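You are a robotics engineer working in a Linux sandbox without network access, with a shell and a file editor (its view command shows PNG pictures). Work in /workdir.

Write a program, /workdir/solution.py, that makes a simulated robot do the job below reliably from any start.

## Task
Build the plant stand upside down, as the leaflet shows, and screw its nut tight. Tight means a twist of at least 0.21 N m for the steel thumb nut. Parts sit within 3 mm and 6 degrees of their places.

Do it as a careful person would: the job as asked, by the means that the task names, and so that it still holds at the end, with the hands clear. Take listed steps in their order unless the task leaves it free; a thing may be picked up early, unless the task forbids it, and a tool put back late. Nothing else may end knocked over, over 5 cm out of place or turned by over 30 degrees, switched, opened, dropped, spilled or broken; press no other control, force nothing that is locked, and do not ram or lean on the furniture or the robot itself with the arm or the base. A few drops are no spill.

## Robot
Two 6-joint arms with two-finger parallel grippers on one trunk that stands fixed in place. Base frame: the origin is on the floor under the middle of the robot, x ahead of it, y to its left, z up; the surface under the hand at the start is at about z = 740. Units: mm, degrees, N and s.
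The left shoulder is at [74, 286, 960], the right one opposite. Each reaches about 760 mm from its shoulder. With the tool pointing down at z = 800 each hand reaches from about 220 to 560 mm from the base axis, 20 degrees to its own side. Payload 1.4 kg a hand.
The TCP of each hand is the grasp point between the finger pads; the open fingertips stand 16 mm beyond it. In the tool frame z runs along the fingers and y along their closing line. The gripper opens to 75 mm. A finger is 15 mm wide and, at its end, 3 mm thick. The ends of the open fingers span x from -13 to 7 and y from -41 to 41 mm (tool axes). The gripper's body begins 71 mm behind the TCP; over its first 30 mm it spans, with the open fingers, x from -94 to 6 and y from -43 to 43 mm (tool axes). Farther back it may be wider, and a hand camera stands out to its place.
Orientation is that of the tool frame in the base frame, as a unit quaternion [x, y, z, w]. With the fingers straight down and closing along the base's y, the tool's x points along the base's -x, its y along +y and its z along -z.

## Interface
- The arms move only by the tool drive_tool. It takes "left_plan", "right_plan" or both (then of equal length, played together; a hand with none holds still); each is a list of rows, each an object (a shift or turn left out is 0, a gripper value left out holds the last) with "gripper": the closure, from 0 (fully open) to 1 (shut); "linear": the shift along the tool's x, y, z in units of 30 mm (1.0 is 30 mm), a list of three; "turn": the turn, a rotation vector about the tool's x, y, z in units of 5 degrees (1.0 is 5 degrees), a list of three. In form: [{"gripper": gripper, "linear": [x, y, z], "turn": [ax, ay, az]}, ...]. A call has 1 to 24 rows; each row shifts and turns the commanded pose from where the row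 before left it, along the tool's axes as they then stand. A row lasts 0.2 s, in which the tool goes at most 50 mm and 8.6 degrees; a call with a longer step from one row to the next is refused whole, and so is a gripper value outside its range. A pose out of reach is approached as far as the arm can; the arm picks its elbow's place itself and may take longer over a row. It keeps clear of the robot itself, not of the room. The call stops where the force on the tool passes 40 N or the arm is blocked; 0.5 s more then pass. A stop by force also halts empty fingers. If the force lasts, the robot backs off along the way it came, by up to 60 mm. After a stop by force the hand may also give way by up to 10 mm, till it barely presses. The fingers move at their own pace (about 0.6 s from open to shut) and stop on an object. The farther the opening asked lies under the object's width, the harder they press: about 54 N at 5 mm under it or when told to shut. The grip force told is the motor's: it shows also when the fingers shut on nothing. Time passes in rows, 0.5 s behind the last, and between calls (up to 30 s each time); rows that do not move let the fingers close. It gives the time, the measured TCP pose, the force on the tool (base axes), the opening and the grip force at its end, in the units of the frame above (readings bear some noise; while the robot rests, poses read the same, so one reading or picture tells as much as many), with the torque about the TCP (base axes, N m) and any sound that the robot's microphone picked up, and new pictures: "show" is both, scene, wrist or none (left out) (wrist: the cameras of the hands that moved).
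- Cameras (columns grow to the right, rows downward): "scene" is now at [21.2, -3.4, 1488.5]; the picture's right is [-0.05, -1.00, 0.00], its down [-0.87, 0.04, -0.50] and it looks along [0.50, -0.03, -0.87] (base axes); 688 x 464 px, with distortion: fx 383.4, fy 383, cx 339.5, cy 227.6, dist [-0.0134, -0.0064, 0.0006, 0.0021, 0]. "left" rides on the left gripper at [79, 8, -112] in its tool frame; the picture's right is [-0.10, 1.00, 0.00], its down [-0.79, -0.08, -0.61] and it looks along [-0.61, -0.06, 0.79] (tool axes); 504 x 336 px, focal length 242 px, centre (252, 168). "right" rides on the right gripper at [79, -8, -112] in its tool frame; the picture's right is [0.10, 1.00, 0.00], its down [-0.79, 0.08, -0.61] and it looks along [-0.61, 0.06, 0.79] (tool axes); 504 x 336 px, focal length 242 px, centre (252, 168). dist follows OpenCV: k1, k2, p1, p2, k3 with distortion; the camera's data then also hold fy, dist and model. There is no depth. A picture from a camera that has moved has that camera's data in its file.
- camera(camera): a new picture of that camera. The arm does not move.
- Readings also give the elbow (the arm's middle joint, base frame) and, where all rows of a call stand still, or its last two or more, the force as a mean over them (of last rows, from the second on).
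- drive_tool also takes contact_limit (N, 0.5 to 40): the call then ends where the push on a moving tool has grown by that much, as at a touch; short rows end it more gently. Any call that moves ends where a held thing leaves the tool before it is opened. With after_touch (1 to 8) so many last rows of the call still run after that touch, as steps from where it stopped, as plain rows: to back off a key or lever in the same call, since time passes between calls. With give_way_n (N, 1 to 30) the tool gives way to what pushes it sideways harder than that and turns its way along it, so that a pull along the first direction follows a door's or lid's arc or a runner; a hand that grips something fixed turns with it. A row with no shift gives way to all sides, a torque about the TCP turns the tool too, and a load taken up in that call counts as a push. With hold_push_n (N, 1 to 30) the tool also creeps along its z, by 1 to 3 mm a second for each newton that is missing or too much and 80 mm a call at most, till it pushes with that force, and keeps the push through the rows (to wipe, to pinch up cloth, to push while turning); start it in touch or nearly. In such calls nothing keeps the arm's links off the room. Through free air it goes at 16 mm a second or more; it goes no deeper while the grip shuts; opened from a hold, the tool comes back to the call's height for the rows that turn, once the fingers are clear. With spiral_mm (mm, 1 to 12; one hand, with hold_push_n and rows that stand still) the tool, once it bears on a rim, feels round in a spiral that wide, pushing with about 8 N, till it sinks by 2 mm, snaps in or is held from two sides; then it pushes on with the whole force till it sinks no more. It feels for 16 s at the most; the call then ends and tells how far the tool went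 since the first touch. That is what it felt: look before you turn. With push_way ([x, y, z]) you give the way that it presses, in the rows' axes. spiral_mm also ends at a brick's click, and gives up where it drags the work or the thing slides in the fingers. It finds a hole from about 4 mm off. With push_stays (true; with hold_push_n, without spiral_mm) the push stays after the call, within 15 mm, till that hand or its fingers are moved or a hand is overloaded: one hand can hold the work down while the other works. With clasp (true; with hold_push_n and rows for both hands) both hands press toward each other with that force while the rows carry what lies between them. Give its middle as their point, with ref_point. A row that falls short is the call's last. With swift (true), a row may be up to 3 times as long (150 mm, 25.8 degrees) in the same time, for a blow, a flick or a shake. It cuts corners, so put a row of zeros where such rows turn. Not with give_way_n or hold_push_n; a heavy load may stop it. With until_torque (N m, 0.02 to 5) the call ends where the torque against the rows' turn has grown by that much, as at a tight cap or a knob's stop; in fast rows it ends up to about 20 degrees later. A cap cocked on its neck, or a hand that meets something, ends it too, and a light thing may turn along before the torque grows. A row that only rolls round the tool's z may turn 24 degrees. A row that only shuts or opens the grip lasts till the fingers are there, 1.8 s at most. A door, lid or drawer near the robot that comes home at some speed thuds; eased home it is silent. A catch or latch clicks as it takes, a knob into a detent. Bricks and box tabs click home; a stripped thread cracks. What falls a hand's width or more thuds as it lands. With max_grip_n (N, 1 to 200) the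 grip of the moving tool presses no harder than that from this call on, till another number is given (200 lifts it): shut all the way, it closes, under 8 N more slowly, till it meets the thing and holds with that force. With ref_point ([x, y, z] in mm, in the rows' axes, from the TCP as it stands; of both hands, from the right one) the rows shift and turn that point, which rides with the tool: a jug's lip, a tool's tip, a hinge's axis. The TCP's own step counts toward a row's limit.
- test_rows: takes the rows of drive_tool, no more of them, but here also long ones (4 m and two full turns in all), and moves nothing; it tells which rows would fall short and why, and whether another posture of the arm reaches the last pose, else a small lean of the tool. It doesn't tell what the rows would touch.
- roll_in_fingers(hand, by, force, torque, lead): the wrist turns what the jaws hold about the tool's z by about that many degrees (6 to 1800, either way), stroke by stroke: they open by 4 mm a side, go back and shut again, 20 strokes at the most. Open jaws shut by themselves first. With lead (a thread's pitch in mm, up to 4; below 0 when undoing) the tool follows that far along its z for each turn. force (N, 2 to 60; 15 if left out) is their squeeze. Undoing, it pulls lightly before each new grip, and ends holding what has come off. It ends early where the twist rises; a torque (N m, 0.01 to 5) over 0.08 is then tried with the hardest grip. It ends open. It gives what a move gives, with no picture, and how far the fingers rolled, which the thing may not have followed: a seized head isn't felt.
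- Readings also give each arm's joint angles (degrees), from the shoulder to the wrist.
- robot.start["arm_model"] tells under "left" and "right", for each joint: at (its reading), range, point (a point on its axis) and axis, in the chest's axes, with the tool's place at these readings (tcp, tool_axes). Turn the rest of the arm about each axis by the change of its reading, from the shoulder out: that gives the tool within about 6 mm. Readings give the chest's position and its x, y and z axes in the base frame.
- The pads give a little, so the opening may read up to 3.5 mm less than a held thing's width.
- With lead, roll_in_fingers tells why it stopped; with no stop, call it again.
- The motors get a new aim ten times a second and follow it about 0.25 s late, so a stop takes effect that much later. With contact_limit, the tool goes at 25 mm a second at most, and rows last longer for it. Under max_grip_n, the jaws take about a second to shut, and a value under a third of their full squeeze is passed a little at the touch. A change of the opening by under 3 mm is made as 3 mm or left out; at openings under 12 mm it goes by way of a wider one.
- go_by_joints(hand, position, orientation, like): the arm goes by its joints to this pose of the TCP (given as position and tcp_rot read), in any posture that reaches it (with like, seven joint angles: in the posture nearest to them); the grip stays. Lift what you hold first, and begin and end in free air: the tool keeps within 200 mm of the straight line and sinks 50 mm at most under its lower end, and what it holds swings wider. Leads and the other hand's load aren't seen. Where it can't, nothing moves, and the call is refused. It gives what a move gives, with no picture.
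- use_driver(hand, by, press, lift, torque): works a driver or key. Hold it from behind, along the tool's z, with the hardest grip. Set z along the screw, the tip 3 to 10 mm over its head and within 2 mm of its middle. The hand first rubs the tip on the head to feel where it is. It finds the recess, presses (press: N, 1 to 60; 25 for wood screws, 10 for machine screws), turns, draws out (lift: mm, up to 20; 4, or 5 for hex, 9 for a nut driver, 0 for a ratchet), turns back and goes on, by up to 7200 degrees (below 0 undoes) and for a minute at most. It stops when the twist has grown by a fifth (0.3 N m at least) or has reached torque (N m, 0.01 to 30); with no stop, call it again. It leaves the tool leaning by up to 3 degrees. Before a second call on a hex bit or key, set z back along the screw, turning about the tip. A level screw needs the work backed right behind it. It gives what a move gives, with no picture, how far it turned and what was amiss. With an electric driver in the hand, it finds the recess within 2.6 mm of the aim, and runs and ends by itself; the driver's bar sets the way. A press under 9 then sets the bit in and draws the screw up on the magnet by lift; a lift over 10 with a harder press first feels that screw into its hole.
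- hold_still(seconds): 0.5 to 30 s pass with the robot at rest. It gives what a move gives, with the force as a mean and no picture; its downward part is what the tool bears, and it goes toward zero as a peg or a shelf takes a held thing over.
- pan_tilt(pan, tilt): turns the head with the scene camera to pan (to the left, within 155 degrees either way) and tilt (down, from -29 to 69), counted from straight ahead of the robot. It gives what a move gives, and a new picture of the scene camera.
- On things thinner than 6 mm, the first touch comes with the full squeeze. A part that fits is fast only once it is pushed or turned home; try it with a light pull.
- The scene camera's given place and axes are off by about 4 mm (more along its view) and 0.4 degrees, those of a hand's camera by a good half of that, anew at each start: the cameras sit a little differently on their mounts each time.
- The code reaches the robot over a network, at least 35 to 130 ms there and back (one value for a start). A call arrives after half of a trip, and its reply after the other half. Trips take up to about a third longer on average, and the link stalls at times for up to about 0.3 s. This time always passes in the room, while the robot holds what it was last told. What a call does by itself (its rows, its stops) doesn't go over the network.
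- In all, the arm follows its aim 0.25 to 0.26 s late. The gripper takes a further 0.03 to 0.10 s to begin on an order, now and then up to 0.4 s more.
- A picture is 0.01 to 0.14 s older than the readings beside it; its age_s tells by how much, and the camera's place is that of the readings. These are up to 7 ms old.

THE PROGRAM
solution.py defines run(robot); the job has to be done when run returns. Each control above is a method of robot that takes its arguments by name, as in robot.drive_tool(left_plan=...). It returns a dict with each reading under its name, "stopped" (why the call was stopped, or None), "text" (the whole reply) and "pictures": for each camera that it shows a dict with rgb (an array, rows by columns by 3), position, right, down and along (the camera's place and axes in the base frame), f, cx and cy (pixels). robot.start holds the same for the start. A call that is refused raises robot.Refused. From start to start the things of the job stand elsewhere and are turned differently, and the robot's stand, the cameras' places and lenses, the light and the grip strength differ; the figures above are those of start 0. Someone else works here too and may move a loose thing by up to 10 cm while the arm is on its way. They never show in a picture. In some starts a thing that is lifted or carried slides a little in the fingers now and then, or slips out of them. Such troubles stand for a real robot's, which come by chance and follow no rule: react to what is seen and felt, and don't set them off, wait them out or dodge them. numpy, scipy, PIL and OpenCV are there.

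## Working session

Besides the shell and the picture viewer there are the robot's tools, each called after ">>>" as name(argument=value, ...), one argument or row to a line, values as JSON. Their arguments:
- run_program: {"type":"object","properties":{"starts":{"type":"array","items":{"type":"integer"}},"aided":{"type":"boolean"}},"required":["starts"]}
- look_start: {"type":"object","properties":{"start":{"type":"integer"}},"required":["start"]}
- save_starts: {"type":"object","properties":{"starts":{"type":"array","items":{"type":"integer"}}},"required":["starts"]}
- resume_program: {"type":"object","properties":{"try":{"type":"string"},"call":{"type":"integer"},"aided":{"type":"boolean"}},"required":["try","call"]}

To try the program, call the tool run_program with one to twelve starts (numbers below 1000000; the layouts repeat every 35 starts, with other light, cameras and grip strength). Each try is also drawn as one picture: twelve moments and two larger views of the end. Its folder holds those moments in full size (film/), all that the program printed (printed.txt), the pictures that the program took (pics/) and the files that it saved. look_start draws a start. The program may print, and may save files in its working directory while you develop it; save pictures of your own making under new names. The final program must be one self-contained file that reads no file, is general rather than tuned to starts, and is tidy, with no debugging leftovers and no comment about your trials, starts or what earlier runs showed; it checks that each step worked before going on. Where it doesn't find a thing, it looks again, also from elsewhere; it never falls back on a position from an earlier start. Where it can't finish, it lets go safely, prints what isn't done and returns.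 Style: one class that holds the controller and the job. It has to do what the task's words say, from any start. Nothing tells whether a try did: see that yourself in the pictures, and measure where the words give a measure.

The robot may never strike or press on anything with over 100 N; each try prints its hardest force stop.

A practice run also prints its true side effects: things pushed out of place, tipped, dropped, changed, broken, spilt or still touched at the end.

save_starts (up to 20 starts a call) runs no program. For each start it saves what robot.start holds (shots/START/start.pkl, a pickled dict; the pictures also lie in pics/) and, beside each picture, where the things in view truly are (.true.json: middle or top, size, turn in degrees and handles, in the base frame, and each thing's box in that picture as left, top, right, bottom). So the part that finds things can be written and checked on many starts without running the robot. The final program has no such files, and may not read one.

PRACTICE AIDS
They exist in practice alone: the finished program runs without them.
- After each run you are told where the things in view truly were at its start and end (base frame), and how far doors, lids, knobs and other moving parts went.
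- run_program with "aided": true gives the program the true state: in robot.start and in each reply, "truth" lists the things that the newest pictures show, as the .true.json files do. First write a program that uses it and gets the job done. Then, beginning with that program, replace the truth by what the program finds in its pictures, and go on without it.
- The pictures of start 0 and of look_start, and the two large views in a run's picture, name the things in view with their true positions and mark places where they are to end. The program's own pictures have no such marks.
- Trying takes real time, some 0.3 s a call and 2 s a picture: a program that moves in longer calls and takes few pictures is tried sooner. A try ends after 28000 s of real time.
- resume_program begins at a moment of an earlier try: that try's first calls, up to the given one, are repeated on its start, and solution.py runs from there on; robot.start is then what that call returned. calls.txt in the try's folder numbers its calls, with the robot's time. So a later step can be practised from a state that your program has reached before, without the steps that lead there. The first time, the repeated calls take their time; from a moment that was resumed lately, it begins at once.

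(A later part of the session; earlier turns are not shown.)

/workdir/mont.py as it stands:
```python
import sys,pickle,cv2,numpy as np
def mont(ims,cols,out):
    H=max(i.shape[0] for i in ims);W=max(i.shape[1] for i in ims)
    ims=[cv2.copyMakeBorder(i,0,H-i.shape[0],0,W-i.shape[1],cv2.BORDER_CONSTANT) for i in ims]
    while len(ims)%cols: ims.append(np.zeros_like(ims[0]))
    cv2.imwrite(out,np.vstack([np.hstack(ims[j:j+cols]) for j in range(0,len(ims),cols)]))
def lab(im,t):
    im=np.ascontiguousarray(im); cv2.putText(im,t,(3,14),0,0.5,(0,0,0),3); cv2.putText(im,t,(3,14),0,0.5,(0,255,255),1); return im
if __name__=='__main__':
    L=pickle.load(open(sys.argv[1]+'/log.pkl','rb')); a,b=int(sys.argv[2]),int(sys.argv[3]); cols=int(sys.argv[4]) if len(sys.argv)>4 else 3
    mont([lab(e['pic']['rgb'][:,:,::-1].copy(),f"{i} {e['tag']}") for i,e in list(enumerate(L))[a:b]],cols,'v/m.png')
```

```bash
cd /workdir; cat p/60_moving.py p/70_planning.py
```

```text
    # ------------------------------------------------------------ moving

    def lead(self, hand, q, way, push=0.0):
        """The degrees by which an arm's aims must lead its joints: for their friction, the load and a downward push."""
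        weight, middle = self.load(hand)
        point = self.local[self.held(hand)][:3, 3] if self.held(hand) else np.zeros(3)
        return (self.trim[hand] + way * (JOINT_DRAG + JOINT_PLAY) + bend(hand, q, middle, weight * UP)
                + bend(hand, q, point, -push * UP))

    def drive(self, hand, path, free=True, push=0.0, **limits):
        """Leads an arm through joint readings, a row each, pushing down by so many N. False if it did not get there.

        In free air, what the arm falls short by is added to later aims.
        """
        aim, before, way, steps = self.aim[hand], self.wanted[hand], self.way[hand], []
        for q, force in zip(path, np.broadcast_to(push, len(path))):
            way = np.clip(way + (q - before) / 0.15, -1, 1)
            led = np.clip(q + self.lead(hand, q, way, force), JOINT_RANGE[0] + 0.3, JOINT_RANGE[1] - 0.3)
            steps += [(part, q, way) for part in between(aim, links(hand, led)[6], 48, 8.4)]
            aim, before = steps[-1][0], q
        if not all(self.send(hand, steps[first:first + 24], **limits) for first in range(0, len(steps), 24)):
            return False
        if free:
            short = self.wanted[hand] + self.way[hand] * JOINT_PLAY - self.joints[hand]
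            self.trim[hand] = np.clip(self.trim[hand] + 0.35 * short, -1.5, 1.5)
        return True

    def rows(self, hand, aims):
        """The plan that takes a hand's commanded pose through these poses."""
        steps = [twist(inv(a) @ b) for a, b in zip([self.aim[hand], *aims], aims)]
        return {hand + '_plan': [{'linear': list(step[:3] / 30), 'turn': list(np.degrees(step[3:]) / 5),
                                  'gripper': self.closure[hand]} for step in steps]}

    def rows_in_reach(self, hand, aims):
        """Through how many of these poses the robot would let an arm go."""
        fault = re.search(r'fall short: row (\d+)', self.robot.test_rows(**self.rows(hand, aims))['text'])
        return int(fault[1]) - 1 if fault else len(aims)

    def send(self, hand, steps, **limits):
        """Runs steps (aim, wanted joints, their way) as far as they are in reach. False if that is not all the way."""
        aims, wanted, ways = zip(*steps)
        count = self.rows_in_reach(hand, aims) if self.crowded(hand, np.array(wanted)) else len(aims)
        if not count:
            return False
        self.reply = self.robot.drive_tool(**self.rows(hand, aims[:count]), **limits)
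        travel = np.abs(np.diff([self.wanted[hand], *wanted[:count]], axis=0)).sum(0)
        self.aim[hand], self.wanted[hand], self.way[hand] = steps[count - 1]
        self.read(hand, travel)
        if self.reply['stopped']:
            self.aim[hand], self.wanted[hand] = tool_reading(self.reply, hand), self.joints[hand]
        elif 'out of reach' in self.reply['text']:
            self.wanted[hand] = self.joints[hand]
            self.aim[hand] = links(hand, self.joints[hand] + self.lead(hand, self.joints[hand], 0))[6]
        else:
            return count == len(aims)
        return False

    def crowded(self, hand, q):
        """Whether the robot might stop an arm on its way through these joint readings, short of itself."""
        points = np.r_[HAND_BALLS[:, :3], BODY_SKIN[hand][::8]]
        return self.clearance(hand, q, points, self.arm_room(OTHER[hand])).min() < 38

    def read(self, hand, travel):
        """Follows the play in an arm's joints, and lets its unexplained errors wander, as it has moved."""
        q = joints_for(hand, tool_reading(self.reply, hand))
        moved = q - self.joints[hand]
        self.slack[hand] = np.where(travel > 1.5, self.way[hand], np.clip(self.slack[hand] + moved / 0.13, -1, 1))
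        self.joints[hand] = q
        keep, at = np.exp(-0.04 - np.linalg.norm(travel) / 40), self.slot[hand, 'wander']
        self.errors[at] *= keep
        self.covariance[at, :] *= keep
        self.covariance[:, at] *= keep
        self.covariance[at, at] += (1 - keep ** 2) * ARM_ERRORS['wander']

    def goal(self, hand):
        """Where the tool was last meant to be."""
        q = self.wanted[hand]
        return self.base(hand) @ links(hand, q + self.joint_error(hand, q))[6]

    def follow(self, hand, poses, **limits):
        return self.drive(hand, self.joints_to(hand, np.asarray(poses)), **limits)

    def line(self, hand, T, mm=12, degrees=4, **limits):
        """Moves the tool straight to a pose, by at most so much a row."""
        return self.follow(hand, between(self.goal(hand), T, mm, degrees), **limits)

    def settle(self, hand, T, tolerance, point=(0, 0, 0), tries=4):
        """Nudges the tool till a point that rides with it is within a tolerance of where it is at T."""
        for _ in range(tries):
            miss = apply(T, point) - apply(self.pose(hand), point)
            if np.linalg.norm(miss * [1, 1, 0.6]) < tolerance and angle_of(inv(T) @ self.pose(hand)) < 0.8:
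                return True
            if not self.line(hand, T):
                break
        return False

    def grip(self, hand, opening, **limits):
        """Opens or shuts the fingers where the hand is. Gives the opening that they reach."""
        self.closure[hand] = float(np.clip(1 - opening / FULL_OPENING, 0, 1))
        self.send(hand, [(self.aim[hand], self.wanted[hand], self.way[hand])] * 3, **limits)
        return self.opening(hand)

    # ------------------------------------------------------------ keeping clear

    def obstacles(self, hand, leave_out=(), other_arm=True):
        things = [name for name in self.local if name not in [*leave_out, *self.riders(hand)]]
        solids = self.solids(things) + moved_solids(self.pose('board'), [TABLE, *BACKDROP]) + TRUNK
        other = OTHER[hand]
        if other_arm:
            solids += self.arm_room(other)
        return solids

    def arm_room(self, hand, tools=()):
        """The room that an arm takes up where it stands, and at tool poses that it is going to."""
        solids = self.arm_solids(hand) + moved_solids(self.pose(hand), finger_solids(self.opening(hand)))
        for T in tools:
            solids += self.arm_solids(hand, self.joints_to(hand, T)) + moved_solids(T, finger_solids(self.opening(hand)))
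        return [(pose, half + 24, rounding + 24) for pose, half, rounding in solids]

    def make_room(self, hand, tools):
        """Parks the other hand if it is near tool poses that this one is going to."""
        points = np.r_[hand_skin(hand, FULL_OPENING), self.carried(hand)]
        if self.clearance(hand, self.joints_to(hand, np.array(tools)), points, self.arm_room(OTHER[hand])).min() < 14:
            self.park(OTHER[hand])

    def carried(self, carrier):
        """Points all over a thing, or over what a hand holds, and over all that rides on it, in its axes."""
        points = [apply(inv(self.pose(carrier)) @ self.pose(name), SKIN[kind_of(name)])
                  for name in self.riders(carrier) if name not in SIDE]
        return np.concatenate(points + [np.zeros((0, 3))])

    def clearance(self, hand, q, points, solids):
        """For each row of joint readings: how far the arm, and points that ride with its tool, are from solids."""
        frames = self.base(hand) @ np.array(links(hand, q + self.joint_error(hand, q)))
        result = distance(apply(frames[6], points).reshape(-1, 3), solids, 40).reshape(len(q), -1).min(1)
        result = np.minimum(result, body_room(hand, q) - 3)
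        balls = np.concatenate([apply(frames[link], centres) for link, _, centres in ARM_BALLS], 1)
        radii = np.concatenate([[radius] * len(centres) for _, radius, centres in ARM_BALLS])
        return np.minimum(result, (distance(balls.reshape(-1, 3), solids, 90).reshape(len(q), -1) - radii).min(1))

    def doubt(self, hand):
        """How unsure the tool's place over the board is, in mm."""
        slopes = self.relative_slopes(hand, self.slopes('board'))[:3]
        return np.sqrt(np.trace(slopes @ self.covariance @ slopes.T))

    def route(self, hand, goal):
        """Joint readings from here to a goal, between which the arm and its load keep clear. None if none."""
        start, solids = self.wanted[hand], self.obstacles(hand)
        points = np.r_[hand_skin(hand, self.opening(hand)), self.carried(hand),
                       self.carried(hand)[::2] - 10 * self.pose(hand)[2, :3]]
        ends = np.array([start, goal])
        tools = self.base(hand) @ links(hand, ends + self.joint_error(hand, ends))[6]
        margin, at_ends = min(12 + 1.5 * self.doubt(hand), 38), self.clearance(hand, ends, points, solids)
        lifted = np.array([shift(z=up) @ T @ shift(z=-back) for T in tools
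                           for up, back in ((50, 0), (110, 0), (190, 0), (30, 50), (90, 70), (170, 90))])
        share = self.rng.uniform(size=(50, 1))
        scattered = start + (goal - start) * share + self.rng.normal([0, -18, 5, 0, 0, 0], [14, 14, 20, 22, 14, 14], (50, 6))
        stops = np.r_[self.joints_to(hand, lifted), scattered]
        stops = stops[joint_room(stops) > 3]
        nodes = np.r_[ends, stops[self.clearance(hand, stops, points, solids) > margin]]
        length = np.linalg.norm((nodes[:, None] - nodes) * [8, 8, 6, 4, 3, 2], axis=2)

        def open_between(a, b):
            q = np.linspace(nodes[a], nodes[b], int(length[a, b] / 14) + 3)
            marks = apply(links(hand, q)[6], [(0, 0, 0), (80, 0, -110)])[:, None]
            away = np.linalg.norm(marks - apply(links(hand, ends)[6], [(0, 0, 0), (80, 0, -110)]), axis=3).max(2)
            needed = np.minimum(margin, (at_ends - 1.5 + 0.12 * away).min(1))
            return all((self.clearance(hand, q[part], points, solids) > needed[part]).all()
                       for part in (slice(2, None, 4), slice(None)))

        queue, before = [(0, 0, 0, 0)], {}
        for _ in range(400):
            if not queue or 1 in before:
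                break
            _, cost, node, origin = heapq.heappop(queue)
            if node not in before and (node == 0 or open_between(origin, node)):
                before[node] = origin
                for other in set(range(len(nodes))) - set(before):
                    so_far = cost + length[node, other] + 40
                    heapq.heappush(queue, (so_far + 1.5 * length[other, 1], so_far, other, node))
        if 1 not in before:
            return None
        chain = [1]
        while chain[-1]:
            chain.append(before[chain[-1]])
        return nodes[chain[::-1]]

    def travel(self, hand, T):
        """Takes the tool to a pose through free air. False if there is no way or the arm was stopped."""
        route = self.route(hand, self.joints_to(hand, T))
        if route is None:
            return False
        path = []
        for a, b in zip(route, route[1:]):
            tools = links(hand, np.linspace(a, b, 21))[6]
            steps = inv(tools[:-1]) @ tools[1:]
            rows = 20 * max(np.linalg.norm(steps[:, :3, 3], axis=1).max() / (34 if self.held(hand) else 44),
                            angle_of(steps).max() / 7.8)
            speed = np.r_[0.4, np.ones(max(int(np.ceil(rows - 0.95)), 0)), 0.4, 0.15]
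            path += list(a + (b - a) * (np.cumsum(speed) / speed.sum())[:, None])
        return self.drive(hand, path)

    def reach(self, hand, T):
        """Travels to a pose, if need be after parking the other hand."""
        return self.travel(hand, T) or (self.holding(hand) is not False and self.park(OTHER[hand]) and self.travel(hand, T))

    def park(self, hand):
        """Takes a hand up and aside, out of the scene camera's view of the board."""
        middle = self.pose('board')[:3, 3]
        bearing = np.clip(np.degrees(np.arctan2(middle[1], middle[0])), -50, 50) / 2 + 47 * SIDE[hand]
        T = shoulder(hand) @ rz(bearing) @ shift(270, 0, 50) @ DOWN
        return np.linalg.norm((self.pose(hand) - T)[:3, 3]) < 40 or self.travel(hand, T)

    def go_and_see(self, hand, targets, ranges, heights, cost, keep_off=()):
        """Takes a hand's camera to where it has a free view of points. False if it finds no such place."""
        for _ in range(4):
            T = self.viewpoint(hand, targets, ranges, heights, cost, keep_off)
            if T is None or self.travel(hand, T):
                return T is not None
            self.failed[hand].append(T)
        return False

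    def viewpoint(self, hand, targets, ranges, heights, cost, keep_off):
        """The best tool pose for a view of points, at given ranges and heights in degrees. None if there is none."""
        middle = targets.mean(0)
        bearing, height, reach, roll = grid(np.arange(0, 360, 15), heights, ranges, np.arange(-150, 151, 30))
        sights = shift(*middle) @ rz(bearing) @ ry(90 + height) @ shift(z=-reach)
        tools = sights @ rz(90 + roll) @ rx(-19) @ inv(MOUNT[hand])
        q = self.joints_to(hand, tools)
        costs = np.abs(q - self.wanted[hand]) @ [1, 1, 0.7, 0.5, 0.5, 0.4] / 100 + (reach - min(ranges)) / 60
        costs += ramp(joint_room(q), 18, 5) + cost(sights[:, :3, 2]) + np.abs(roll) / 300 + self.mistrust(hand, tools, 4)
        order = np.argsort(costs)
        order = order[joint_room(q[order]) > 5][:900]
        solids, points = self.obstacles(hand) + list(keep_off), hand_skin(hand, self.opening(hand))
        screen = np.concatenate([apply(self.pose(name), MESH[kind_of(name)]['faces']) for name in self.local]
                                + [faces_of(TRUNK[:1] + self.arm_solids(OTHER[hand])),
                                   apply(self.pose(OTHER[hand]),
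                                         fingers_mesh(self.opening(OTHER[hand]), FINGER_BULK)['faces'])])
        best = (np.inf, None)
        for first in range(0, len(order), 30):
            some = order[first:first + 30]
            if costs[some[0]] > best[0]:
                break
            for i in some[self.clearance(hand, q[some], points, solids) > min(18 + 1.5 * self.doubt(hand), 39)]:
                view = inv(tools[i] @ MOUNT[hand])
                faces = apply(view, screen)
                covered = hidden(apply(view, targets), faces[faces[..., 2].min(1) > 5], 30).mean()
                best = min(best, (costs[i] + 4 * covered, tools[i]), key=lambda item: item[0])
        return best[1]

    # ------------------------------------------------------------ choosing grasps and places

    def strain(self, hand, tools):
        """What it costs to pass through the tool poses along the last axis but two: more near the joints' ends."""
        q = self.joints_to(hand, tools)
        room, elbow = joint_room(q).min(-1), q[..., 2].min(-1)
        return np.where(room > 3, 2.5 * ramp(room, 16, 3) ** 2 + 2 * ramp(elbow, 75, 30) ** 2, np.inf)

    def cramp(self, hand, tools, opening, solids, with_arm=True):
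        """What it costs to have the hand at these poses: more near solids."""
        points = hand_skin(hand, opening)
        tips, rest = points[points[:, 2] > -5], points[points[:, 2] <= -5]
        if distance(apply(tools, tips).reshape(-1, 3), solids, 5).min() < 0.3:
            return np.inf
        if with_arm:
            room = self.clearance(hand, self.joints_to(hand, tools), rest, solids).min()
        else:
            room = distance(apply(tools, rest).reshape(-1, 3), solids, 12).min()
        return 2 * ramp(room, 12, 3) ** 2 if room > 3 else np.inf

    def free_seats(self, name):
        """The poses on its parent that a part may still take."""
        _, seats, _ = SEATS[kind_of(name)]
        taken = [self.local[leg][:3, 3] for leg in LEGS if leg in self.fitted and name in LEGS]
        return np.array([seat for seat in seats if all(np.linalg.norm(seat[:3, 3] - at) > 15 for at in taken)])

    def ways_in(self, name, seats=None):
        """For given seats, or else all free ones: poses of a part from above the stand down to that seat."""
        parent, _, depth = SEATS[kind_of(name)]
        lifts = shift(z=np.linspace(depth + 15, 0, 4))
        return self.pose(parent) @ lifts @ (self.free_seats(name) if seats is None else seats)[:, None]

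    def choose(self, name, ways, limit=np.inf, known=None):
        """The best way to take a part and lead it along one of several ways, each a row of its poses.

        Gives the cost, hand, grasp, width and number of the way, or None if nothing is cheaper than the limit.
        Calls that differ only by the stand's place may share what is known about cramped grasps.
        """
        kind = kind_of(name)
        riders = self.riders(name)
        stand = [] if kind == 'top' else [other for other in self.riders('top') if other not in riders]
        known = {} if known is None else known
        best = None
        for hand in [self.parent[name]] if self.parent[name] in SIDE else self.free_hands():
            holding = self.held(hand) == name
            grasps, widths, costs = GRASPS[kind]
            if holding:
                grasps, widths, costs = inv(self.local[name])[None], [self.opening(hand)], np.zeros(1)
            at = self.pose(name) @ grasps
            picks = np.stack([backed_off(at, 45), backed_off(at, 20), at, shift(z=50 * (kind != 'top')) @ at], 1)
            if hand not in known:
                known[hand] = (costs if holding else costs + self.strain(hand, picks) + self.mistrust(hand, at),
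                               np.full(len(grasps), 0.0 if holding else np.nan), np.full((len(grasps), len(ways)), np.nan))
            costs, at_pick, at_stand = known[hand]
            usable = np.flatnonzero(costs + np.nan_to_num(at_pick) + np.nan_to_num(at_stand).min(1) < limit)
            tools = ways[None] @ grasps[usable, None, None]
            totals = costs[usable, None] + self.strain(hand, tools)
            around = self.obstacles(hand, riders + stand, False)
            for flat in np.argsort(totals, None)[:600]:
                i, way = np.unravel_index(flat, totals.shape)
                cost, grasp, width = totals[i, way], usable[i], widths[usable[i]]
                if cost >= limit:
                    break
                passed = np.r_[tools[i, way], backed_off(tools[i, way, -1:], 30)]
                if np.isnan(at_stand[grasp, way]) and at_pick[grasp] != np.inf:
                    at_stand[grasp, way] = self.cramp(hand, passed, width + 12, self.solids(stand), False)
                if np.isnan(at_pick[grasp]) and cost + at_stand[grasp, way] < limit:
                    at_pick[grasp] = self.cramp(hand, picks[grasp, :3], opening_for(kind, width),
                                                around + self.solids(riders + stand))
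                cost += at_stand[grasp, way] + at_pick[grasp]
                if cost < limit:
                    cost += self.cramp(hand, passed, width + 12, around)
                if cost < limit:
                    limit, best = cost, (cost, hand, grasps[grasp], width, way)
        return best

    def mistrust(self, hand, tools, width=1):
        """What it costs to go near the tool poses at which a hand has failed."""
        result = np.zeros(len(tools))
        for T in self.failed[hand]:
            apart = inv(T) @ tools
            result += 2 * np.exp(-(np.linalg.norm(apart[:, :3, 3], axis=1) / 30 + angle_of(apart) / 20) / width)
        return result

    def spots(self, name, cost):
        """Free places on the board for a part, each with what it costs: the cheapest first, well apart."""
        x, y = grid(np.arange(-130, 131, 10.0), np.arange(-370, 371, 10.0))
        board = self.pose('board')
        places = apply(board, np.c_[x, y, 0 * x])
        radius = np.linalg.norm((SKIN[kind_of(name)] - MIDDLE[kind_of(name)]) * [1, 1, name != 'top'], axis=1).max()
        solids = self.solids(set(self.local) - {'board', *self.riders(name), *self.riders('left'), *self.riders('right')})
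        room = np.min([distance(places + z * UP, solids + TRUNK, 250) for z in (3, 100, 150)], 0) - radius
        inside = np.minimum(160 - np.abs(x), 400 - np.abs(y))
        costs = cost(places) + 1.5 * ramp(room, 60, 10) ** 2 + ramp(inside, 90, 50) ** 2
        chosen = []
        for i in np.argsort(costs):
            if room[i] > 10 and inside[i] >= 50 and all(np.linalg.norm(places[i] - place) > 35 for _, place in chosen):
                chosen.append((costs[i], places[i]))
        return chosen

    def choose_stand_move(self, name, limit):
        """Where to carry the stand so that a part can be fitted at a cost under a limit: that cost and pose, or None."""
        local, now = self.local['top'], self.pose('top')

        def cost(places):
            reach = {hand: np.linalg.norm((places - shoulder(hand)[:3, 3])[:, :2], axis=1) for hand in SIDE}
            return (ramp(reach['right'], 400, 560) * 3) ** 2 / 2 + ramp(reach['left'], 430, 650) * 1.5 + (
                ramp(np.minimum(*reach.values()), 340, 240) * 2 + np.linalg.norm(places - now[:3, 3], axis=1) / 400)

        best, known = None, {}
        stay = (cost(now[None, :3, 3])[0], now[:3, 3])
        for place_cost, place in [stay] + self.spots('top', cost)[:8]:
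            for spin in sorted(np.arange(-165, 181, 15), key=abs):
                extra = 0.5 * place_cost + abs(spin) / 400
                if extra >= limit:
                    break
                target = shift(*(place - now[:3, 3])) @ now @ rz(spin)
                self.local['top'] = inv(self.pose('board')) @ target
                fitting = self.choose(name, self.ways_in(name), limit=limit - extra, known=known)
                self.local['top'] = local
                way = self.stand_way(target) if fitting else None
                if way is not None:
                    carrying = self.choose('top', way[None, ::max(len(way) // 4, 1)], limit=3 * (limit - extra - fitting[0]))
                    if carrying:
                        limit = extra + fitting[0] + carrying[0] / 3
                        best = (limit, target)
        return best

    def stand_way(self, target):
        """Poses of the stand on its way to a target, low over the board. None if something is in the way."""
        now = self.pose('top')
        solids = self.solids(set(self.local) - {'board', *self.riders('top'), *self.riders('left'), *self.riders('right')})
        for lift in (7, 30):
            way = shift(z=lift) @ np.r_[now[None], between(now, target, 20, 6)]
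            room = distance(apply(way, self.carried('top')).reshape(-1, 3), solids + TRUNK, 10).reshape(len(way), -1).min(1)
            if room.min() > min(8, room[0] - 1):
                return way
        return None


    def plan(self, name, limit=12):
        """What it costs to fit a part from where it is, and where the stand goes first (None if it stays)."""
        choice = self.choose(name, self.ways_in(name), limit)
        staying = (choice[0] if choice else np.inf, None)
        if staying[0] <= EASY[kind_of(name)]:
            return staying
        return self.choose_stand_move(name, min(staying[0] - 0.4, limit)) or staying

    def choose_rest(self, name, limit):
        """Where to set a part down so that it can then be fitted at a cost under a limit. None if nowhere."""
        kind, parent, local = kind_of(name), self.parent[name], self.local[name]
        now, best = self.pose(name), None

        def cost(places):
            reach = np.min([np.linalg.norm((places - shoulder(hand)[:3, 3])[:, :2], axis=1) for hand in SIDE], 0)
            return np.abs(reach - 360) / 100 + np.linalg.norm(places - now[:3, 3], axis=1) / 400

        for _, place in self.spots(name, cost)[:4]:
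            for rest, _ in RESTS[kind]:
                for yaw in range(0, 360, 30):
                    target = shift(*place) @ rz(yaw) @ shift(*-apply(rest, MIDDLE[kind])[:2]) @ rest
                    carrying = self.choose(name, way_down(target), 3 * limit)
                    if carrying:
                        self.parent[name], self.local[name] = 'board', inv(self.pose('board')) @ target
                        total = self.plan(name, limit - carrying[0] / 3)[0] + carrying[0] / 3
                        self.parent[name], self.local[name] = parent, local
                        if total < limit:
                            limit, best = total - 0.2, target
        return best
```

```bash
cd /workdir; cat p/80_job.py p/85_nut.py p/90_run.py
```

```text
    # ------------------------------------------------------------ finding the parts

    def loose(self):
        return [name for name in PARTS if name not in self.fitted and self.parent.get(name, 'board') == 'board']

    def survey(self):
        """Looks over the table with the scene camera, and searches for the parts that are not where expected."""
        for hand in SIDE:
            self.park(hand)
        picture = self.look('scene')
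        for name in self.loose():
            if name not in self.local or name in self.missed:
                self.find(picture, name)

    def begin(self):
        """Finds the board and the parts, and learns how far the arms' readings are off."""
        picture = self.note('scene', self.reply['pictures']['scene'])
        for pan in (0, -45, 45, None):
            if self.find_board(picture):
                break
            if pan is None:
                raise RuntimeError('the board is not found')
            picture = self.note('scene', self.robot.pan_tilt(pan=pan, tilt=58)['pictures']['scene'])
        self.find(picture, 'top')
        for hand in SIDE:
            self.park(hand)
        x, y, _ = apply(self.pose('board'), (0, 70, 0))
        reply = self.robot.pan_tilt(pan=float(np.degrees(np.arctan2(y, x))), tilt=60)
        self.covariance[self.slot['scene', 'mount'], self.slot['scene', 'mount']] += spread(1, 0.15)
        picture = self.take_in(self.note('scene', reply['pictures']['scene']), ['top'])
        for name in self.loose():
            self.find(picture, name)
        for hand in SIDE:
            self.calibrate(hand)

    def calibrate(self, hand):
        """Looks at the board from three sides, so that the filter learns an arm's errors."""
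        targets = apply(self.pose('board'), [(20, 170 * SIDE[hand], 20)])
        ahead = (targets[0] - shoulder(hand)[:3, 3]) * [1, 1, 0]
        for aside, height, reach in ((0, 60, 400), (-60, 45, 350), (60, 45, 350)):
            wanted = apply(rz(aside), unit(ahead)) * np.cos(np.radians(height)) - UP * np.sin(np.radians(height))
            if self.go_and_see(hand, targets, [reach, reach + 50], [height - 10, height, height + 10],
                               lambda sights: 6 * np.linalg.norm(sights - wanted, axis=1)):
                self.look(hand)
        if self.doubt(hand) > 10:
            raise RuntimeError(f'the {hand} camera does not make out the board')
        self.park(hand)

    def nearest_hand(self, point):
        return min(self.free_hands(), key=lambda hand: np.linalg.norm(point - shoulder(hand)[:3, 3]))

    def search_near(self, name, point, reach):
        """Searches for a part with a hand's camera that looks at a point from this far."""
        hand = self.nearest_hand(point)
        if not self.held(OTHER[hand]):
            self.park(OTHER[hand])
        if self.opening(hand) < 60:
            self.grip(hand, FULL_OPENING)
        if not self.go_and_see(hand, point[None], [reach, reach + 40, reach + 90], [40, 50, 60, 70],
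                               lambda sights: 2 * sights[:, 2] + self.rng.uniform(0, 0.3, len(sights))):
            return False
        return self.find(self.look(hand, self.riders(name)), name)

    def locate(self, name):
        """Makes sure from close by how a loose part lies. If it is not there, searches the whole table."""
        for x, y in [(None, None)] * 3 + [(0, 380), (-60, 130), (60, -100), (0, -400), (-120, 500), (130, 500)]:
            if name in self.local and name not in self.missed:
                middle = apply(self.pose(name), MIDDLE[kind_of(name)])
                if self.search_near(name, middle, 300 if name == 'top' else 210):
                    return
                self.missed.add(name)
            if x is None:
                self.survey()
            else:
                self.search_near(name, apply(self.pose('board'), (x, y, 0)), 360)
        raise RuntimeError(f'the {name} is not found')

    # ------------------------------------------------------------ taking and letting go

    def take(self, name, hand, grasp, width):
        """Grips a part. False if it is not where it was, or the fingers do not close on it."""
        kind = kind_of(name)
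        self.make_room(hand, [backed_off(self.pose(name) @ grasp, mm) for mm in (0, 45)])
        if abs(self.opening(hand) - opening_for(kind, width)) > 4:
            self.grip(hand, opening_for(kind, width))
        if not self.reach(hand, backed_off(self.pose(name) @ grasp, 45)):
            self.failed[hand].append(self.pose(name) @ grasp)
            return False
        if self.parent[name] == 'board':
            self.loosen(name, (2.5, 2.5, 0), (0, 0, 2.5))
        self.look(hand)
        if name in self.missed:
            return False
        reached = self.line(hand, backed_off(self.pose(name) @ grasp, 14))
        self.look(hand)
        reached = reached and self.line(hand, self.pose(name) @ grasp, mm=5)
        if reached:
            self.settle(hand, self.pose(name) @ grasp, 1.3)
        else:
            self.failed[hand].append(self.pose(name) @ grasp)
        if not reached or abs(self.grip(hand, 0) - width + 1) > 3:
            self.let_go(hand, width)
            self.missed.add(name)
            return False
        tool = self.pose(hand)
        self.attach(name, hand)
        self.loosen(name, (0.6, 2, 0.6), (1.5, 0.7, 1.5), tool)
        self.constrain(hand, name, grasp, (20, 0.3, 20), (3 if kind in ROUND else 0.5, 20, 3 if kind in ROUND else 0.5))
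        self.width[hand] = self.opening(hand)
        return True

    def holding(self, hand):
        """Whether the fingers are still on what they took; None if they took nothing. A lost part counts as missed."""
        name = self.held(hand)
        if name and (abs(self.opening(hand) - self.width[hand]) > 2.5 or 'left the tool' in str(self.reply['stopped'])):
            self.attach(name, 'board')
            self.missed.add(name)
        return name and bool(self.held(hand))

    def let_go(self, hand, width):
        """Takes the strain out of an arm, opens its fingers and draws them back."""
        self.drive(hand, [self.joints[hand]], free=False)
        self.grip(hand, min(width + 14, FULL_OPENING))
        self.line(hand, backed_off(self.goal(hand), 45))

    def measure_held(self, hand, *cameras):
        """Measures a held part anew, since it may have slid in the fingers."""
        self.loosen(self.held(hand), (0.7, 0.15, 0.7), (0.3, 1.0, 0.3), self.pose(hand))
        for camera in cameras:
            self.look(camera)

    def jolt(self):
        """Allows for the stand and its loose-fitting parts having been nudged."""
        self.loosen('top', (1, 1, 0), (0, 0, 0.8))
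        for name in self.fitted:
            self.loosen(name, (0.15, 0.15, 0), (0.1, 0.1, 0.5))

    def fetch(self, name, choice):
        """Takes a part in a chosen way, if it is not held yet, and lifts it. False if it is not held then."""
        _, hand, grasp, width, _ = choice
        if self.held(hand) != name and self.take(name, hand, grasp, width):
            self.line(hand, shift(z=50) @ self.goal(hand), mm=8)
            if self.holding(hand):
                self.measure_held(hand, hand)
                self.mark(f'{name}_held')
        return self.held(hand) == name

    def set_down(self, hand, target):
        """Lowers what a hand holds onto the board, and lets it go."""
        name = self.held(hand)
        down = between(self.goal(hand), shift(z=-1) @ target @ inv(self.local[name]), 3, 4)
        self.follow(hand, np.r_[down, [down[-1]] * 3], free=False,
                    push=np.r_[np.zeros(len(down)), 0.3, 0.6, 0.9] * self.load(hand)[0])
        if self.holding(hand):
            self.put(name, 'board', inv(self.pose('board')) @ target, spread((3, 3, 0.3), (0.25, 0.25, 3)))
        self.let_go(hand, max(self.width[hand], 20))
        self.look(hand)

    def move_part(self, name, target):
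        """Sets a part down at a target."""
        choice = self.choose(name, way_down(target))
        if choice and self.fetch(name, choice):
            hand = choice[1]
            if self.reach(hand, shift(z=40) @ target @ inv(self.local[name])) and self.holding(hand):
                self.measure_held(hand, hand)
                self.line(hand, shift(z=12) @ target @ inv(self.local[name]))
                self.set_down(hand, target)

    def move_stand(self, target):
        """Carries the stand by its rod, low over the board."""
        way = self.stand_way(target)
        choice = None if way is None else self.choose('top', way[None, ::max(len(way) // 4, 1)])
        if not choice:
            return
        _, hand, grasp, width, _ = choice
        self.make_room(hand, way[::2] @ grasp)
        if not self.take('top', hand, grasp, width):
            return
        grasp = inv(self.local['top'])
        self.follow(hand, [self.goal(hand)] * 3, free=False, push=np.array([0.7, 0.4, 0.1]) * self.load(hand)[0])
        self.line(hand, way[0] @ grasp)
        if self.holding(hand) and self.follow(hand, np.r_[way, way[-1:]] @ grasp):
            self.line(hand, way[-1] @ grasp)
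        if self.holding(hand):
            self.set_down(hand, self.pose('board') @ level(inv(self.pose('board')) @ self.pose('top')))
        else:
            self.let_go(hand, 20)

    # ------------------------------------------------------------ fitting

    def stand_lost(self):
        """Whether the stand was not where it should show."""
        return 'top' not in self.local or 'top' in self.missed and not self.seen & set(self.fitted)

    def offset(self, name, seat):
        """Where a part is, seen from its seat."""
        return (inv(self.pose(SEATS[kind_of(name)][0]) @ seat) @ self.pose(name))[:3, 3]

    def height(self, name, seat):
        return self.offset(name, seat)[2]

    def tool_over(self, name, seat, height, aside=(0, 0)):
        """The tool pose at which a held part is at a height over its seat."""
        return self.pose(SEATS[kind_of(name)][0]) @ seat @ shift(*aside, height) @ inv(self.local[name])

    def watch(self, name, seat, height):
        """Brings the free hand's camera to where it sees, from the side, how a held part meets the stand."""
        hand = self.parent[name]
        spot = self.pose(SEATS[kind_of(name)][0]) @ seat @ shift(z=height)
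        targets = apply(spot, WATCHED[kind_of(name)])
        own = unit((targets.mean(0) - self.eye(hand)[:3, 3]) * [1, 1, 0])
        seated = self.tool_over(name, seat, 0)
        needed = self.arm_room(hand, [self.tool_over(name, seat, height), seated, backed_off(seated, 45)])
        if self.opening(OTHER[hand]) < 70:
            self.grip(OTHER[hand], FULL_OPENING)
        past_fingers = 0.65 * (name == 'nut')
        if self.go_and_see(OTHER[hand], targets, [180, 210, 240, 280, 330], [5, 15, 25, 35, 45], lambda sights:
                           3 * (np.abs(sights @ own) - past_fingers) ** 2 + 3 * np.abs(sights[:, 2] + 0.35), needed):
            return [OTHER[hand]]
        return []

    def within_reach(self, name, seat):
        """Whether a part is still held, and so that its hand can lead it to a seat."""
        hand = self.parent[name]
        return hand in SIDE and self.holding(hand) and bool(self.choose(name, self.ways_in(name, seat[None])))

    def enter(self, name, seat, gate, watchers):
        """Leads a held part past the height at which it meets its hole or pins. False if it stays on the rim.

        Each dab that ends on the rim rules out the spots around it, and shows how far the arm drifts on its way
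        down. The part is then rubbed round the spot where the hole is likeliest, and the next dab goes there.
        """
        hand = self.parent[name]
        spots = np.stack(grid(*[np.arange(-4, 4.1, 0.4)] * 2), -1)
        apart = np.linalg.norm(spots[:, None] - spots, axis=2)
        outward = (0.5 * (name in LEGS), 0)
        odds = np.exp(-np.linalg.norm(spots - outward, axis=1) / 0.6)
        drifts = [np.zeros(2)]
        for dab in range(6):
            if dab % 2 == 0:
                if not self.line(hand, self.tool_over(name, seat, gate + 6, outward), mm=6):
                    return False
                self.measure_held(hand, hand, *watchers)
            if not self.within_reach(name, seat):
                return False
            aside = spots[np.argmax(np.exp(-apart ** 2 / 2) @ odds)] - np.mean(drifts, 0)
            heights = gate + np.array([5, 4, 2, 0, -2, -4, -4.5, -5])
            way = np.r_[between(self.goal(hand), self.tool_over(name, seat, heights[0], aside), 5, 2),
                        [self.tool_over(name, seat, z, aside) for z in heights[1:]]]
            arrived = self.follow(hand, way, free=False, push=np.r_[np.zeros(len(way) - 3), 0.5, 1, 1.5])
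            rim = self.offset(name, seat)
            if not arrived or rim[2] > gate + 4 or np.linalg.norm(rim[:2]) > 6:
                return False
            drifts.append(rim[:2] - aside)
            odds *= 1 - 0.9 * np.exp(-(np.linalg.norm(spots - rim[:2], axis=1) / 1.3) ** 4)
            if rim[2] > gate - 3:
                middle = spots[np.argmax(np.exp(-apart ** 2 / 2) @ odds)] - np.mean(drifts, 0)
                circle = middle + 3.2 * apply(rz(np.arange(0, 360, 45)), (1, 0, 0))[:, 0, :2]
                self.follow(hand, [self.tool_over(name, seat, rim[2] - 3, at) for at in [*circle, middle, middle]],
                            free=False, push=np.r_[np.ones(8), 2.5, 2.5])
            if self.height(name, seat) < gate - 3:
                return bool(self.holding(hand))
            self.jolt()
        return False

    def lower(self, name, seat):
        """Slides a held part down its rod, pins or slot, with as much push as it resists with, till it stops."""
        hand = self.parent[name]
        push, step, stalls = 0.5, 8.0, 0
        for _ in range(30):
            before = self.height(name, seat)
            wanted = max(before - step, min(before, 0) - 1)
            heights = np.linspace(before, wanted, int(step / 5) + 3)[1:]
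            rocking = rz(1.5 * stalls * np.sin(np.linspace(0, 2 * np.pi, len(heights))))
            self.follow(hand, [self.tool_over(name, seat @ rock, z) for rock, z in zip(rocking, heights)], free=False, push=push)
            now = self.height(name, seat)
            stalls = stalls + 1 if before - now < 0.7 else 0
            if not self.holding(hand) or stalls > (0 if now < 1.2 else 4):
                return
            push = np.clip(push + 0.3 * (now - wanted) + bool(stalls), 2 if now < 4 else 0.5, 6)
            step = np.clip(1.5 * (before - now) + 3, 3 + 4 * bool(stalls), 24)

    def hover(self, name, seat):
        """Brings a held part over its seat, with room for it to slide in the fingers, and measures it there."""
        hand, depth = self.parent[name], SEATS[kind_of(name)][2]
        self.make_room(hand, [self.tool_over(name, seat, z) for z in (depth + 16, depth / 2, 0)])
        tools = np.array([self.tool_over(name, seat, depth + above) for above in (28, 22, 15)])
        if not self.reach(hand, tools[np.argmax(np.minimum(joint_room(self.joints_to(hand, tools)), 8))]):
            return False
        self.jolt()
        self.measure_held(hand, hand)
        return not self.stand_lost() and self.within_reach(name, seat)

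    def fit_part(self, name, seat):
        """Leads a held part to a seat and lets it go there. If it does not go in, it is lifted clear again."""
        hand, gate = self.parent[name], GATES[kind_of(name)]
        parent, _, depth = SEATS[kind_of(name)]
        if not self.hover(name, seat):
            return
        if gate < depth - 1:
            self.line(hand, self.tool_over(name, seat, depth + 6))
            self.line(hand, self.tool_over(name, seat, gate + 20), mm=8)
        watchers = self.watch(name, seat, gate)
        self.measure_held(hand, *watchers)
        self.mark(f'{name}_gate')
        if not self.within_reach(name, seat) or not self.enter(name, seat, gate, watchers):
            rise = depth + 20 - self.height(name, seat) if self.held(hand) else 30
            self.line(hand, shift(z=rise) @ self.pose(hand), mm=6)
            for watcher in watchers:
                self.failed[watcher].append(self.pose(watcher))
            return
        self.lower(name, seat)
        self.attach(name, parent)
        self.fitted.append(name)
        self.let_go(hand, self.width[hand])
        self.put(name, parent, seat, spread((0.4, 0.4, 2), (0.5, 0.7, 1.5)))
        self.jolt()
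        for camera in [hand, *watchers]:
            self.look(camera)
        self.say(name, 'seated at', self.offset(name, seat))

    def add(self, name):
        """Fetches a part and fits it. The stand or the part is first set elsewhere if that makes it easier."""
        self.failed = {hand: [] for hand in SIDE}
        for _ in range(10):
            if self.stand_lost():
                self.locate('top')
            if self.parent.get(name, 'board') == 'board' or name in self.missed and self.parent[name] not in SIDE:
                self.locate(name)
            cost, stand_target = self.plan(name)
            if cost > EASY[kind_of(name)] + 5:
                rest = self.choose_rest(name, min(cost - 2, 10))
                if rest is not None:
                    self.move_part(name, rest)
                    continue
            if stand_target is not None:
                self.locate('top')
                self.move_stand(stand_target)
            choice = self.choose(name, self.ways_in(name))
            if not choice or self.stand_lost() or not self.fetch(name, choice):
                continue
            choice = self.choose(name, self.ways_in(name))
            if choice:
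                self.fit_part(name, self.free_seats(name)[choice[4]])
            if name in self.fitted:
                self.mark(f'{name}_done')
                return
        raise RuntimeError(f'the {name} is not fitted')

    def mark(self, tag):
        pass

    def build(self):
        if 'board' not in self.local:
            self.begin()
            self.mark('begun')
        for name in PARTS[1:]:
            if name not in self.fitted:
                self.add(name)
        self.tighten()
        self.mark('tight')
        for hand in SIDE:
            self.park(hand)
        self.look('scene')


    # ------------------------------------------------------------ screwing

    def on_nut(self, bearings, lean):
        """Tool poses that hold the nut anywhere on its way down the thread."""
        return shift(*(self.pose('top') @ NUT_HOME)[:3, 3]) @ pinch(0, 4, bearings, lean)

    def choose_stroke(self):
        """The hand, the clockwise bearings and the lean of the longest stroke that can turn the nut."""
        best = (60, None)
        for hand in SIDE:
            x, y, _ = (self.pose('top') - shoulder(hand))[:3, 3]
            bearings = np.degrees(np.arctan2(y, x)) + np.arange(120, -121, -8)
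            points = hand_skin(hand, 44)
            around = self.obstacles(hand, ['plate', 'nut'], False)
            for lean in (15, 20, 25, 30):
                q = self.joints_to(hand, self.on_nut(bearings, lean))
                good = (joint_room(q) > 9) & (q[:, 2] > 45) & (self.clearance(hand, q, points, around) > 8)
                run = max((np.array(run)[good[run]] for run in np.split(np.arange(len(q)), np.flatnonzero(~good))), key=len)
                spare = max(len(run) - 21, 0)
                run = run[spare // 2:][:21]
                if 8 * len(run) - 2 * (lean - 15) > best[0]:
                    best = (8 * len(run) - 2 * (lean - 15), (hand, bearings[run], lean))
        return best[1]

    def follow_stand(self, cameras):
        """Measures the stand and its nut anew, after the stand may have been turned along."""
        self.jolt()
        self.loosen('top', (1, 1, 0), (0, 0, 2))
        self.loosen('nut', (0.1, 0.1, 0.6), (0.2, 0.2, 0))
        for camera in cameras:
            picture = self.snap(camera)
            if camera == cameras[0]:
                self.local['top'] = self.spun(picture, self.whole('top'), np.arange(-42, 9, 1.5), self.local['top'],
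                                              self.screen(picture, self.riders('top')))
            self.take_in(picture)

    def stroke(self, hand, tools, idle):
        """Turns the gripped nut through tool poses. Gives the twist that it took at the end, in N m.

        While the nut runs freely, the readings of the twist are added to idle: they are the joints' friction.
        From just above its home, the hand presses the stand onto the board so that it does not turn along.
        """
        high = self.height('nut', NUT_HOME) > 1.3
        at, push, twists = 0, 1.5, [0.0] * 3
        while at < len(tools) - 1 and np.mean(twists[-3:]) < TWIST and twists[-1] < 1.5 * TWIST:
            if twists[-1] > 0.17 or not high:
                push = 8 + 0.5 * max(sum(twist > 0.2 for twist in twists) - 4, 0)
            count = 5 if push < 2 else 2 if twists[-1] < 0.17 else 1
            part = tools[at + 1:at + 1 + count]
            at += count
            if not self.follow(hand, np.r_[part, [part[-1]] * 2], free=False, push=push):
                break
            reading = self.reply[hand + '_ft_torque'][2]
            twists.append(reading - np.median(idle))
            if push < 2:
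                idle.append(reading)
        self.drive(hand, [self.wanted[hand]] * 2, free=False, push=np.array([push / 2, 0]) * (not self.reply['stopped']))
        self.say('stroke', np.round(twists[3:], 2).tolist(), 'push', push, 'idle', np.median(idle))
        return np.mean(sorted(twists)[-3:])

    def tighten(self):
        """Screws the nut down, stroke by stroke, till it takes the twist that it should."""
        plan = self.choose_stroke()
        if plan is None:
            raise RuntimeError('the nut is out of reach for turning')
        hand, bearings, lean = plan
        middle = len(bearings) // 2
        tools = self.on_nut(bearings, lean)
        needed = self.arm_room(hand, np.r_[tools[::4], tools[-1:], backed_off(tools[middle:middle + 1], 30)])
        self.make_room(hand, tools[::4])
        self.grip(hand, 48)
        if not self.reach(hand, backed_off(tools[middle], 25)):
            raise RuntimeError('the nut is out of reach for turning')
        self.grip(OTHER[hand], FULL_OPENING)
        watching = self.go_and_see(OTHER[hand], apply(self.pose('nut'), [(0, 0, 0), (0, 0, -7)]), [200, 240, 280, 330],
                                   [5, 15, 25, 35], lambda sights: 3 * np.abs(sights[:, 2] + 0.2), needed)
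        cameras = [hand, OTHER[hand]][:1 + watching]
        self.follow_stand(cameras)
        self.line(hand, self.on_nut(bearings[middle], lean), mm=6)
        idle, reached = [0.1], 0.0
        for _ in range(45):
            tools = self.on_nut(bearings, lean)
            self.follow(hand, tools[np.argmin(angle_of(inv(tools) @ self.goal(hand)))::-1])
            self.follow_stand(cameras)
            tools = self.on_nut(bearings, lean)
            self.settle(hand, tools[0], 1.2)
            if abs(self.grip(hand, 0) - 28.6) < 2:
                reached = self.stroke(hand, tools, idle)
            self.drive(hand, [self.joints[hand]], free=False)
            self.grip(hand, 44)
            self.say('nut at', self.offset('nut', NUT_HOME), 'top', self.pose('top')[:3, 3], heading(self.pose('top')))
            if reached >= TWIST:
                break
        self.follow_stand(cameras)
        self.line(hand, backed_off(self.goal(hand), 20), mm=6)
        self.twist = reached

def run(robot):
    StandBuilder(robot).build()
```

```bash
cd /workdir; for d in runs/031* runs/032*; do echo "== $d"; grep -a -A1 "SLID" $d/log.txt | grep -av "^--" | sed -E 's/(board|rack|socket|top):[0-9./]+ ?//g' | cut -c1-170 | awk '/SLID/{printf "%s", $0; getline; n=split($0,a," "); s=""; for(i=1;i<=n;i++) if (a[i] ~ name) s=s" "a[i]; print ""; next}' | cut -c1-100; done
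```

```text
== runs/031_start72
[388 638s] SLID nut right [ -2.6  -0.2   2.4   1.5 -14.   -0.3]
[392 649s] SLID nut left [ 1.2  0.1 -2.1 -1.9 13.6  0.2]
== runs/031_start73
[80 152s] SLID pillar left [ 4.8  0.   5.8  0.3 -1.6 -0. ]
[148 266s] SLID leg2 right [-0.1 -0.1  3.4  0.2  0.9  0.4]
[188 302s] SLID leg2 right [ 1.1 -0.3 -1.8  0.2  0.   0.5]
[197 311s] SLID leg2 right [ 0.9 -0.2 -1.6  0.2  0.1  0.4]
[203 320s] SLID leg2 right [ 0.4 -0.4 -3.7  1.1 -3.2  1. ]
[249 375s] SLID leg2 right [ 3.1 -0.4 -0.1  0.3  5.6  0.2]
[258 385s] SLID leg2 right [ 2.9 -0.5  0.1  0.3  5.   0.4]
== runs/031_start74
== runs/031_start77
[302 506s] SLID leg4 right [-0.3 -0.4 -0.9 -0.7 -2.2  0.3]
== runs/032_start101
== runs/032_start102
[42 80s] SLID cleat right [ -1.6   0.1   3.   -1.3 -14.3  -0.2]
== runs/032_start109
[187 264s] SLID leg2 right [-1.7 -0.  -0.4 -0.1 -1.7  0.1]
== runs/032_start70
[323 448s] SLID leg4 right [ 2.1  0.1  5.6  0.1 10.4 -0.3]
== runs/032_start75
[75 121s] SLID pillar left [ 2.2  0.   3.9  0.  -3.5  0.2]
[145 204s] SLID leg1 right [ 1.5 -0.3  0.8  0.7  9.3  0.1]
[150 216s] SLID leg1 left [-1.6  0.7 -0.5 -1.  -7.4 -1. ]
[153 218s] SLID leg1 right [ 4.5 -0.7 13.1  1.6  6.9  1.2]
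[154 218s] SLID leg1 left [ -2.6   0.4 -12.1  -1.   -5.1  -0.6]
[336 455s] SLID leg4 right [ 1.4  0.2 13.6 -0.1 -1.9 -0.4]
== runs/032_start76
[179 248s] SLID leg2 right [ 3.6  0.3  7.3  0.1  4.1 -0.3]
== runs/032_start78
== runs/032_start79
== runs/032_start82
== runs/032_start90
[246 344s] SLID leg3 right [ 2.  -0.2  1.2 -0.4 -0.7  0.7]
[290 394s] SLID leg3 right [ 0.4 -0.2 -2.4 -0.  -1.5  0.3]
[384 519s] SLID leg4 right [ 4.8 -0.   1.8 -0.5 -0.4  0.8]
[441 589s] SLID plate left [-1.5 -0.3  2.5  0.6  0.3 -0.2]
[442 589s] SLID plate right [ 1.5  0.  -2.4 -0.4 -0.1  0. ]
== runs/032_start92
[138 201s] SLID leg1 right [-1.9  0.3  1.7  0.1 -1.1  0.2]
[144 211s] SLID leg1 right [-0.8  0.   0.1 -0.  -1.1  0.1]
[292 411s] SLID leg4 right [ 3.1  0.1  4.5 -0.2 12.3 -0.6]
[302 432s] SLID leg4 right [ 3.4 -0.2 11.9 -0.3  4.9  0.5]
== runs/032_start98
[169 267s] SLID leg1 right [ 2.8 -0.2  6.3  0.1  2.3 -0.1]
[224 333s] SLID leg2 right [ 3.9 -0.2  0.2  0.3  5.8 -0.5]
[228 343s] SLID leg2 right [-1.9  0.2 -1.8 -0.1  4.7 -0.1]
[233 352s] SLID leg2 right [ 1.1 -0.2 -0.4  0.6  1.2  1.1]
[274 410s] SLID leg3 right [-0.4 -0.2 -1.3 -0.1 -1.5  0.3]
[278 422s] SLID leg3 right [-0.6 -0.   0.8  0.1 -0.1 -0. ]
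[281 434s] SLID leg3 right [ 1.6  0.1  1.4  0.3  3.7 -0.4]
[287 445s] SLID leg3 right [ 2.  -0.   0.5  0.3  4.5 -0.4]
[293 457s] SLID leg3 right [ 1.3 -0.2  1.8  0.3  4.2  0.2]
[300 471s] SLID leg3 right [ 0.3  0.3 -1.3 -0.2 -0.2 -0.6]
[305 481s] SLID leg3 right [2.4 0.  0.3 0.2 3.1 0.2]
```

```bash
cd /workdir; cat lib.py ed.py z2.py t6.py; cat lg.sh; df -h /workdir | tail -1
```

```text
import os,glob,pickle,sys,time,json
exec(''.join(open(f).read() for f in sorted(glob.glob('/workdir/p/[1-8]*.py'))))
from mont import mont,lab
np.set_printoptions(precision=2,suppress=True,linewidth=170)
def draw(pic,outs,box_=None,k=2,gamma=.8):
    x0,y0,x1,y1=box_ or (0,0,*pic['rgb'].shape[1::-1])
    im=pic['rgb'][y0:y1,x0:x1,::-1].astype(np.float32)/255
    im=(np.clip(cv2.resize(im,None,fx=k,fy=k,interpolation=cv2.INTER_CUBIC),0,1)**gamma*255).astype(np.uint8).copy()
    for uv in outs:
        for u,v in uv: cv2.circle(im,(int((u-x0+.5)*k*16-8),int((v-y0+.5)*k*16-8)),10 if k<3 else 16,(255,0,255),-1,cv2.LINE_AA,4)
    return im
def start(i): return pickle.load(open(f'/workdir/shots/{i}/start.pkl','rb'))
def overlay(b,pic,box_=None,k=2,gamma=.8,text=''):
    v=inv(b.eye(pic['camera'])); im=draw(pic,[outline(pic,MESH[kind_of(n)],v@b.pose(n),b.screen(pic,[n]),3 if k>1.5 else 5)['pixels'] for n in b.local],box_,k,gamma)
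    return lab(im,text)
class Fake:
    def __init__(s,st): s.start=st
def ideal(i):
    """A builder that knows layout i from the truth."""
    from g2 import true_world
    W=true_world(i); b=StandBuilder(Fake(start(i%35))); z=spread(.1,.1); b.covariance*=1e-4
    b.put('board',None,W['board'],z)
    for n,l in HOLDERS.items(): b.put(n,'board',l,z)
    for l in LEGS: b.put(l,'rack',IN_RACK[l],z)
    for n in('top','cleat','pillar','plate','nut'):
        if n not in W: W[n]=W['board']@shift(0,350,0)
        T=W[n]
        if n=='pillar' and W.get('pillar_tilt',0)>45: T=T@shift(z=63.5)@rz(90)@ry(W['pillar_tilt'])@shift(z=-63.5); T=shift(z=(752 if apply(T,[0,0,63.5])[2]>768 else 740)-apply(T,SKIN[n])[:,2].min())@T
        b.put(n,'board',inv(W['board'])@T,z)
    return b
def describe(b,n,c):
    if c is None: return f'{n}:NONE'
    G=c[2]; return f"{n}:{c[0]:.1f}{c[1][0]},lean{180-tilt(G):.0f}"+(f',x{G[0,3]:.0f}' if n=='cleat' else '')
def load(run,n,st=None):
    """builder and picture at call n of a run"""
    d=glob.glob(f'/workdir/runs/{run}*')[0]; b=StandBuilder(Fake(start(0)))
    if isinstance(n,str): b.__dict__.update(pickle.load(open(f'{d}/st/{n}.pkl','rb'))[1]); return b
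    s,p=pickle.load(open(f'{d}/pk/{n:03d}.pkl','rb')); b.__dict__.update(s); return b,p
def sub(f,a,b):
    f='/workdir/p/'+f+'.py' if '.' not in f else f
    s=open(f).read(); assert s.count(a)==1,(f,s.count(a),a); open(f,'w').write(s.replace(a,b))
def cut(f,a,b,new):
    f='/workdir/p/'+f+'.py' if '.' not in f else f
    s=open(f).read(); assert s.count(a)==1,(f,s.count(a),a); i=s.index(a); j=s.index(b,i+1) if b else len(s); open(f,'w').write(s[:i]+new+s[j:])
from lib import *
# z2.py RUN NAME point(x,y,z) radius scale N... : zoom with and without overlay round a point of a part
run,name=sys.argv[1:3]; pt=eval(sys.argv[3]); r=int(sys.argv[4]); k=int(sys.argv[5]); A=[];B=[]
for n in sys.argv[6:]:
    b,p=load(run,int(n)); b.take_in(p); v=inv(b.eye(p['camera'])); c=project(p,apply(v@b.pose(name),pt)).astype(int)+80
    q=padded(p,80); bx=(c[0]-r,c[1]-r,c[0]+r,c[1]+r)
    outs=[outline(p,MESH[kind_of(m)],v@b.pose(m),b.screen(p,[m]),2)['pixels']+80 for m in b.local]
    A.append(lab(draw(q,[],bx,k,.6),n)); B.append(draw(q,outs,bx,k,.6))
mont(A+B,len(A),'v/m.png')
from lib import *
def step(b,n):
    s=''; c,T=b.plan(n)
    if c>EASY[kind_of(n)]+5:
        R=b.choose_rest(n,min(c-2,10))
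        if R is not None:
            s+=f'<{R[0,3]:.0f},{R[1,3]:.0f},{heading(R):.0f}>'; b.put(n,'board',inv(b.pose('board'))@R,spread(.1,.1)); c,T=b.plan(n)
    if T is not None:
        s+=f'[{T[0,3]:.0f},{T[1,3]:.0f},{wrap(heading(T)-heading(b.pose("top"))):.0f}]'; b.local['top']=inv(b.pose('board'))@T
    c=b.choose(n,b.ways_in(n))
    s+=describe(b,n,c).replace('lean','').replace('leg','L')+' '
    p=SEATS[kind_of(n)][0]; b.put(n,p,b.free_seats(n)[c[4] if c else 0],spread(.1,.1)); b.fitted.append(n)
    return s
if __name__=='__main__':
  for i in ([int(a) for a in sys.argv[1:]] or range(35)):
    b=ideal(i); t=time.time(); s=f'{i:2d} '
    for n in PARTS[1:]: s+=step(b,n)
    k=b.choose_stroke(); s+=f'{k[0][0]}{len(k[1])*8},{k[2]}' if k else 'NOSTROKE'
    print(s,f'{time.time()-t:.0f}s',flush=True)
#!/bin/bash
# lg.sh RUN [pattern]: short log
f=$(ls -d /workdir/runs/$1*|head -1)/log.txt
python3 - "$f" "${2:-}" <<'P'
import sys,re
for l in open(sys.argv[1]):
    l=l.rstrip()
    if ' look ' in l:
        h,_,rest=l.partition(' look '); keep=[w for w in rest.split() if not re.match(r'(board|rack|socket):',w)]
        l=h+' look '+' '.join(keep)
        if sys.argv[2]=='q' and 'MISSED' not in l: continue
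    if sys.argv[2]=='q' and '    at ' in l: continue
    print(l[:200])
P
/dev/vda        252G  4.8G   77G   6% /
```

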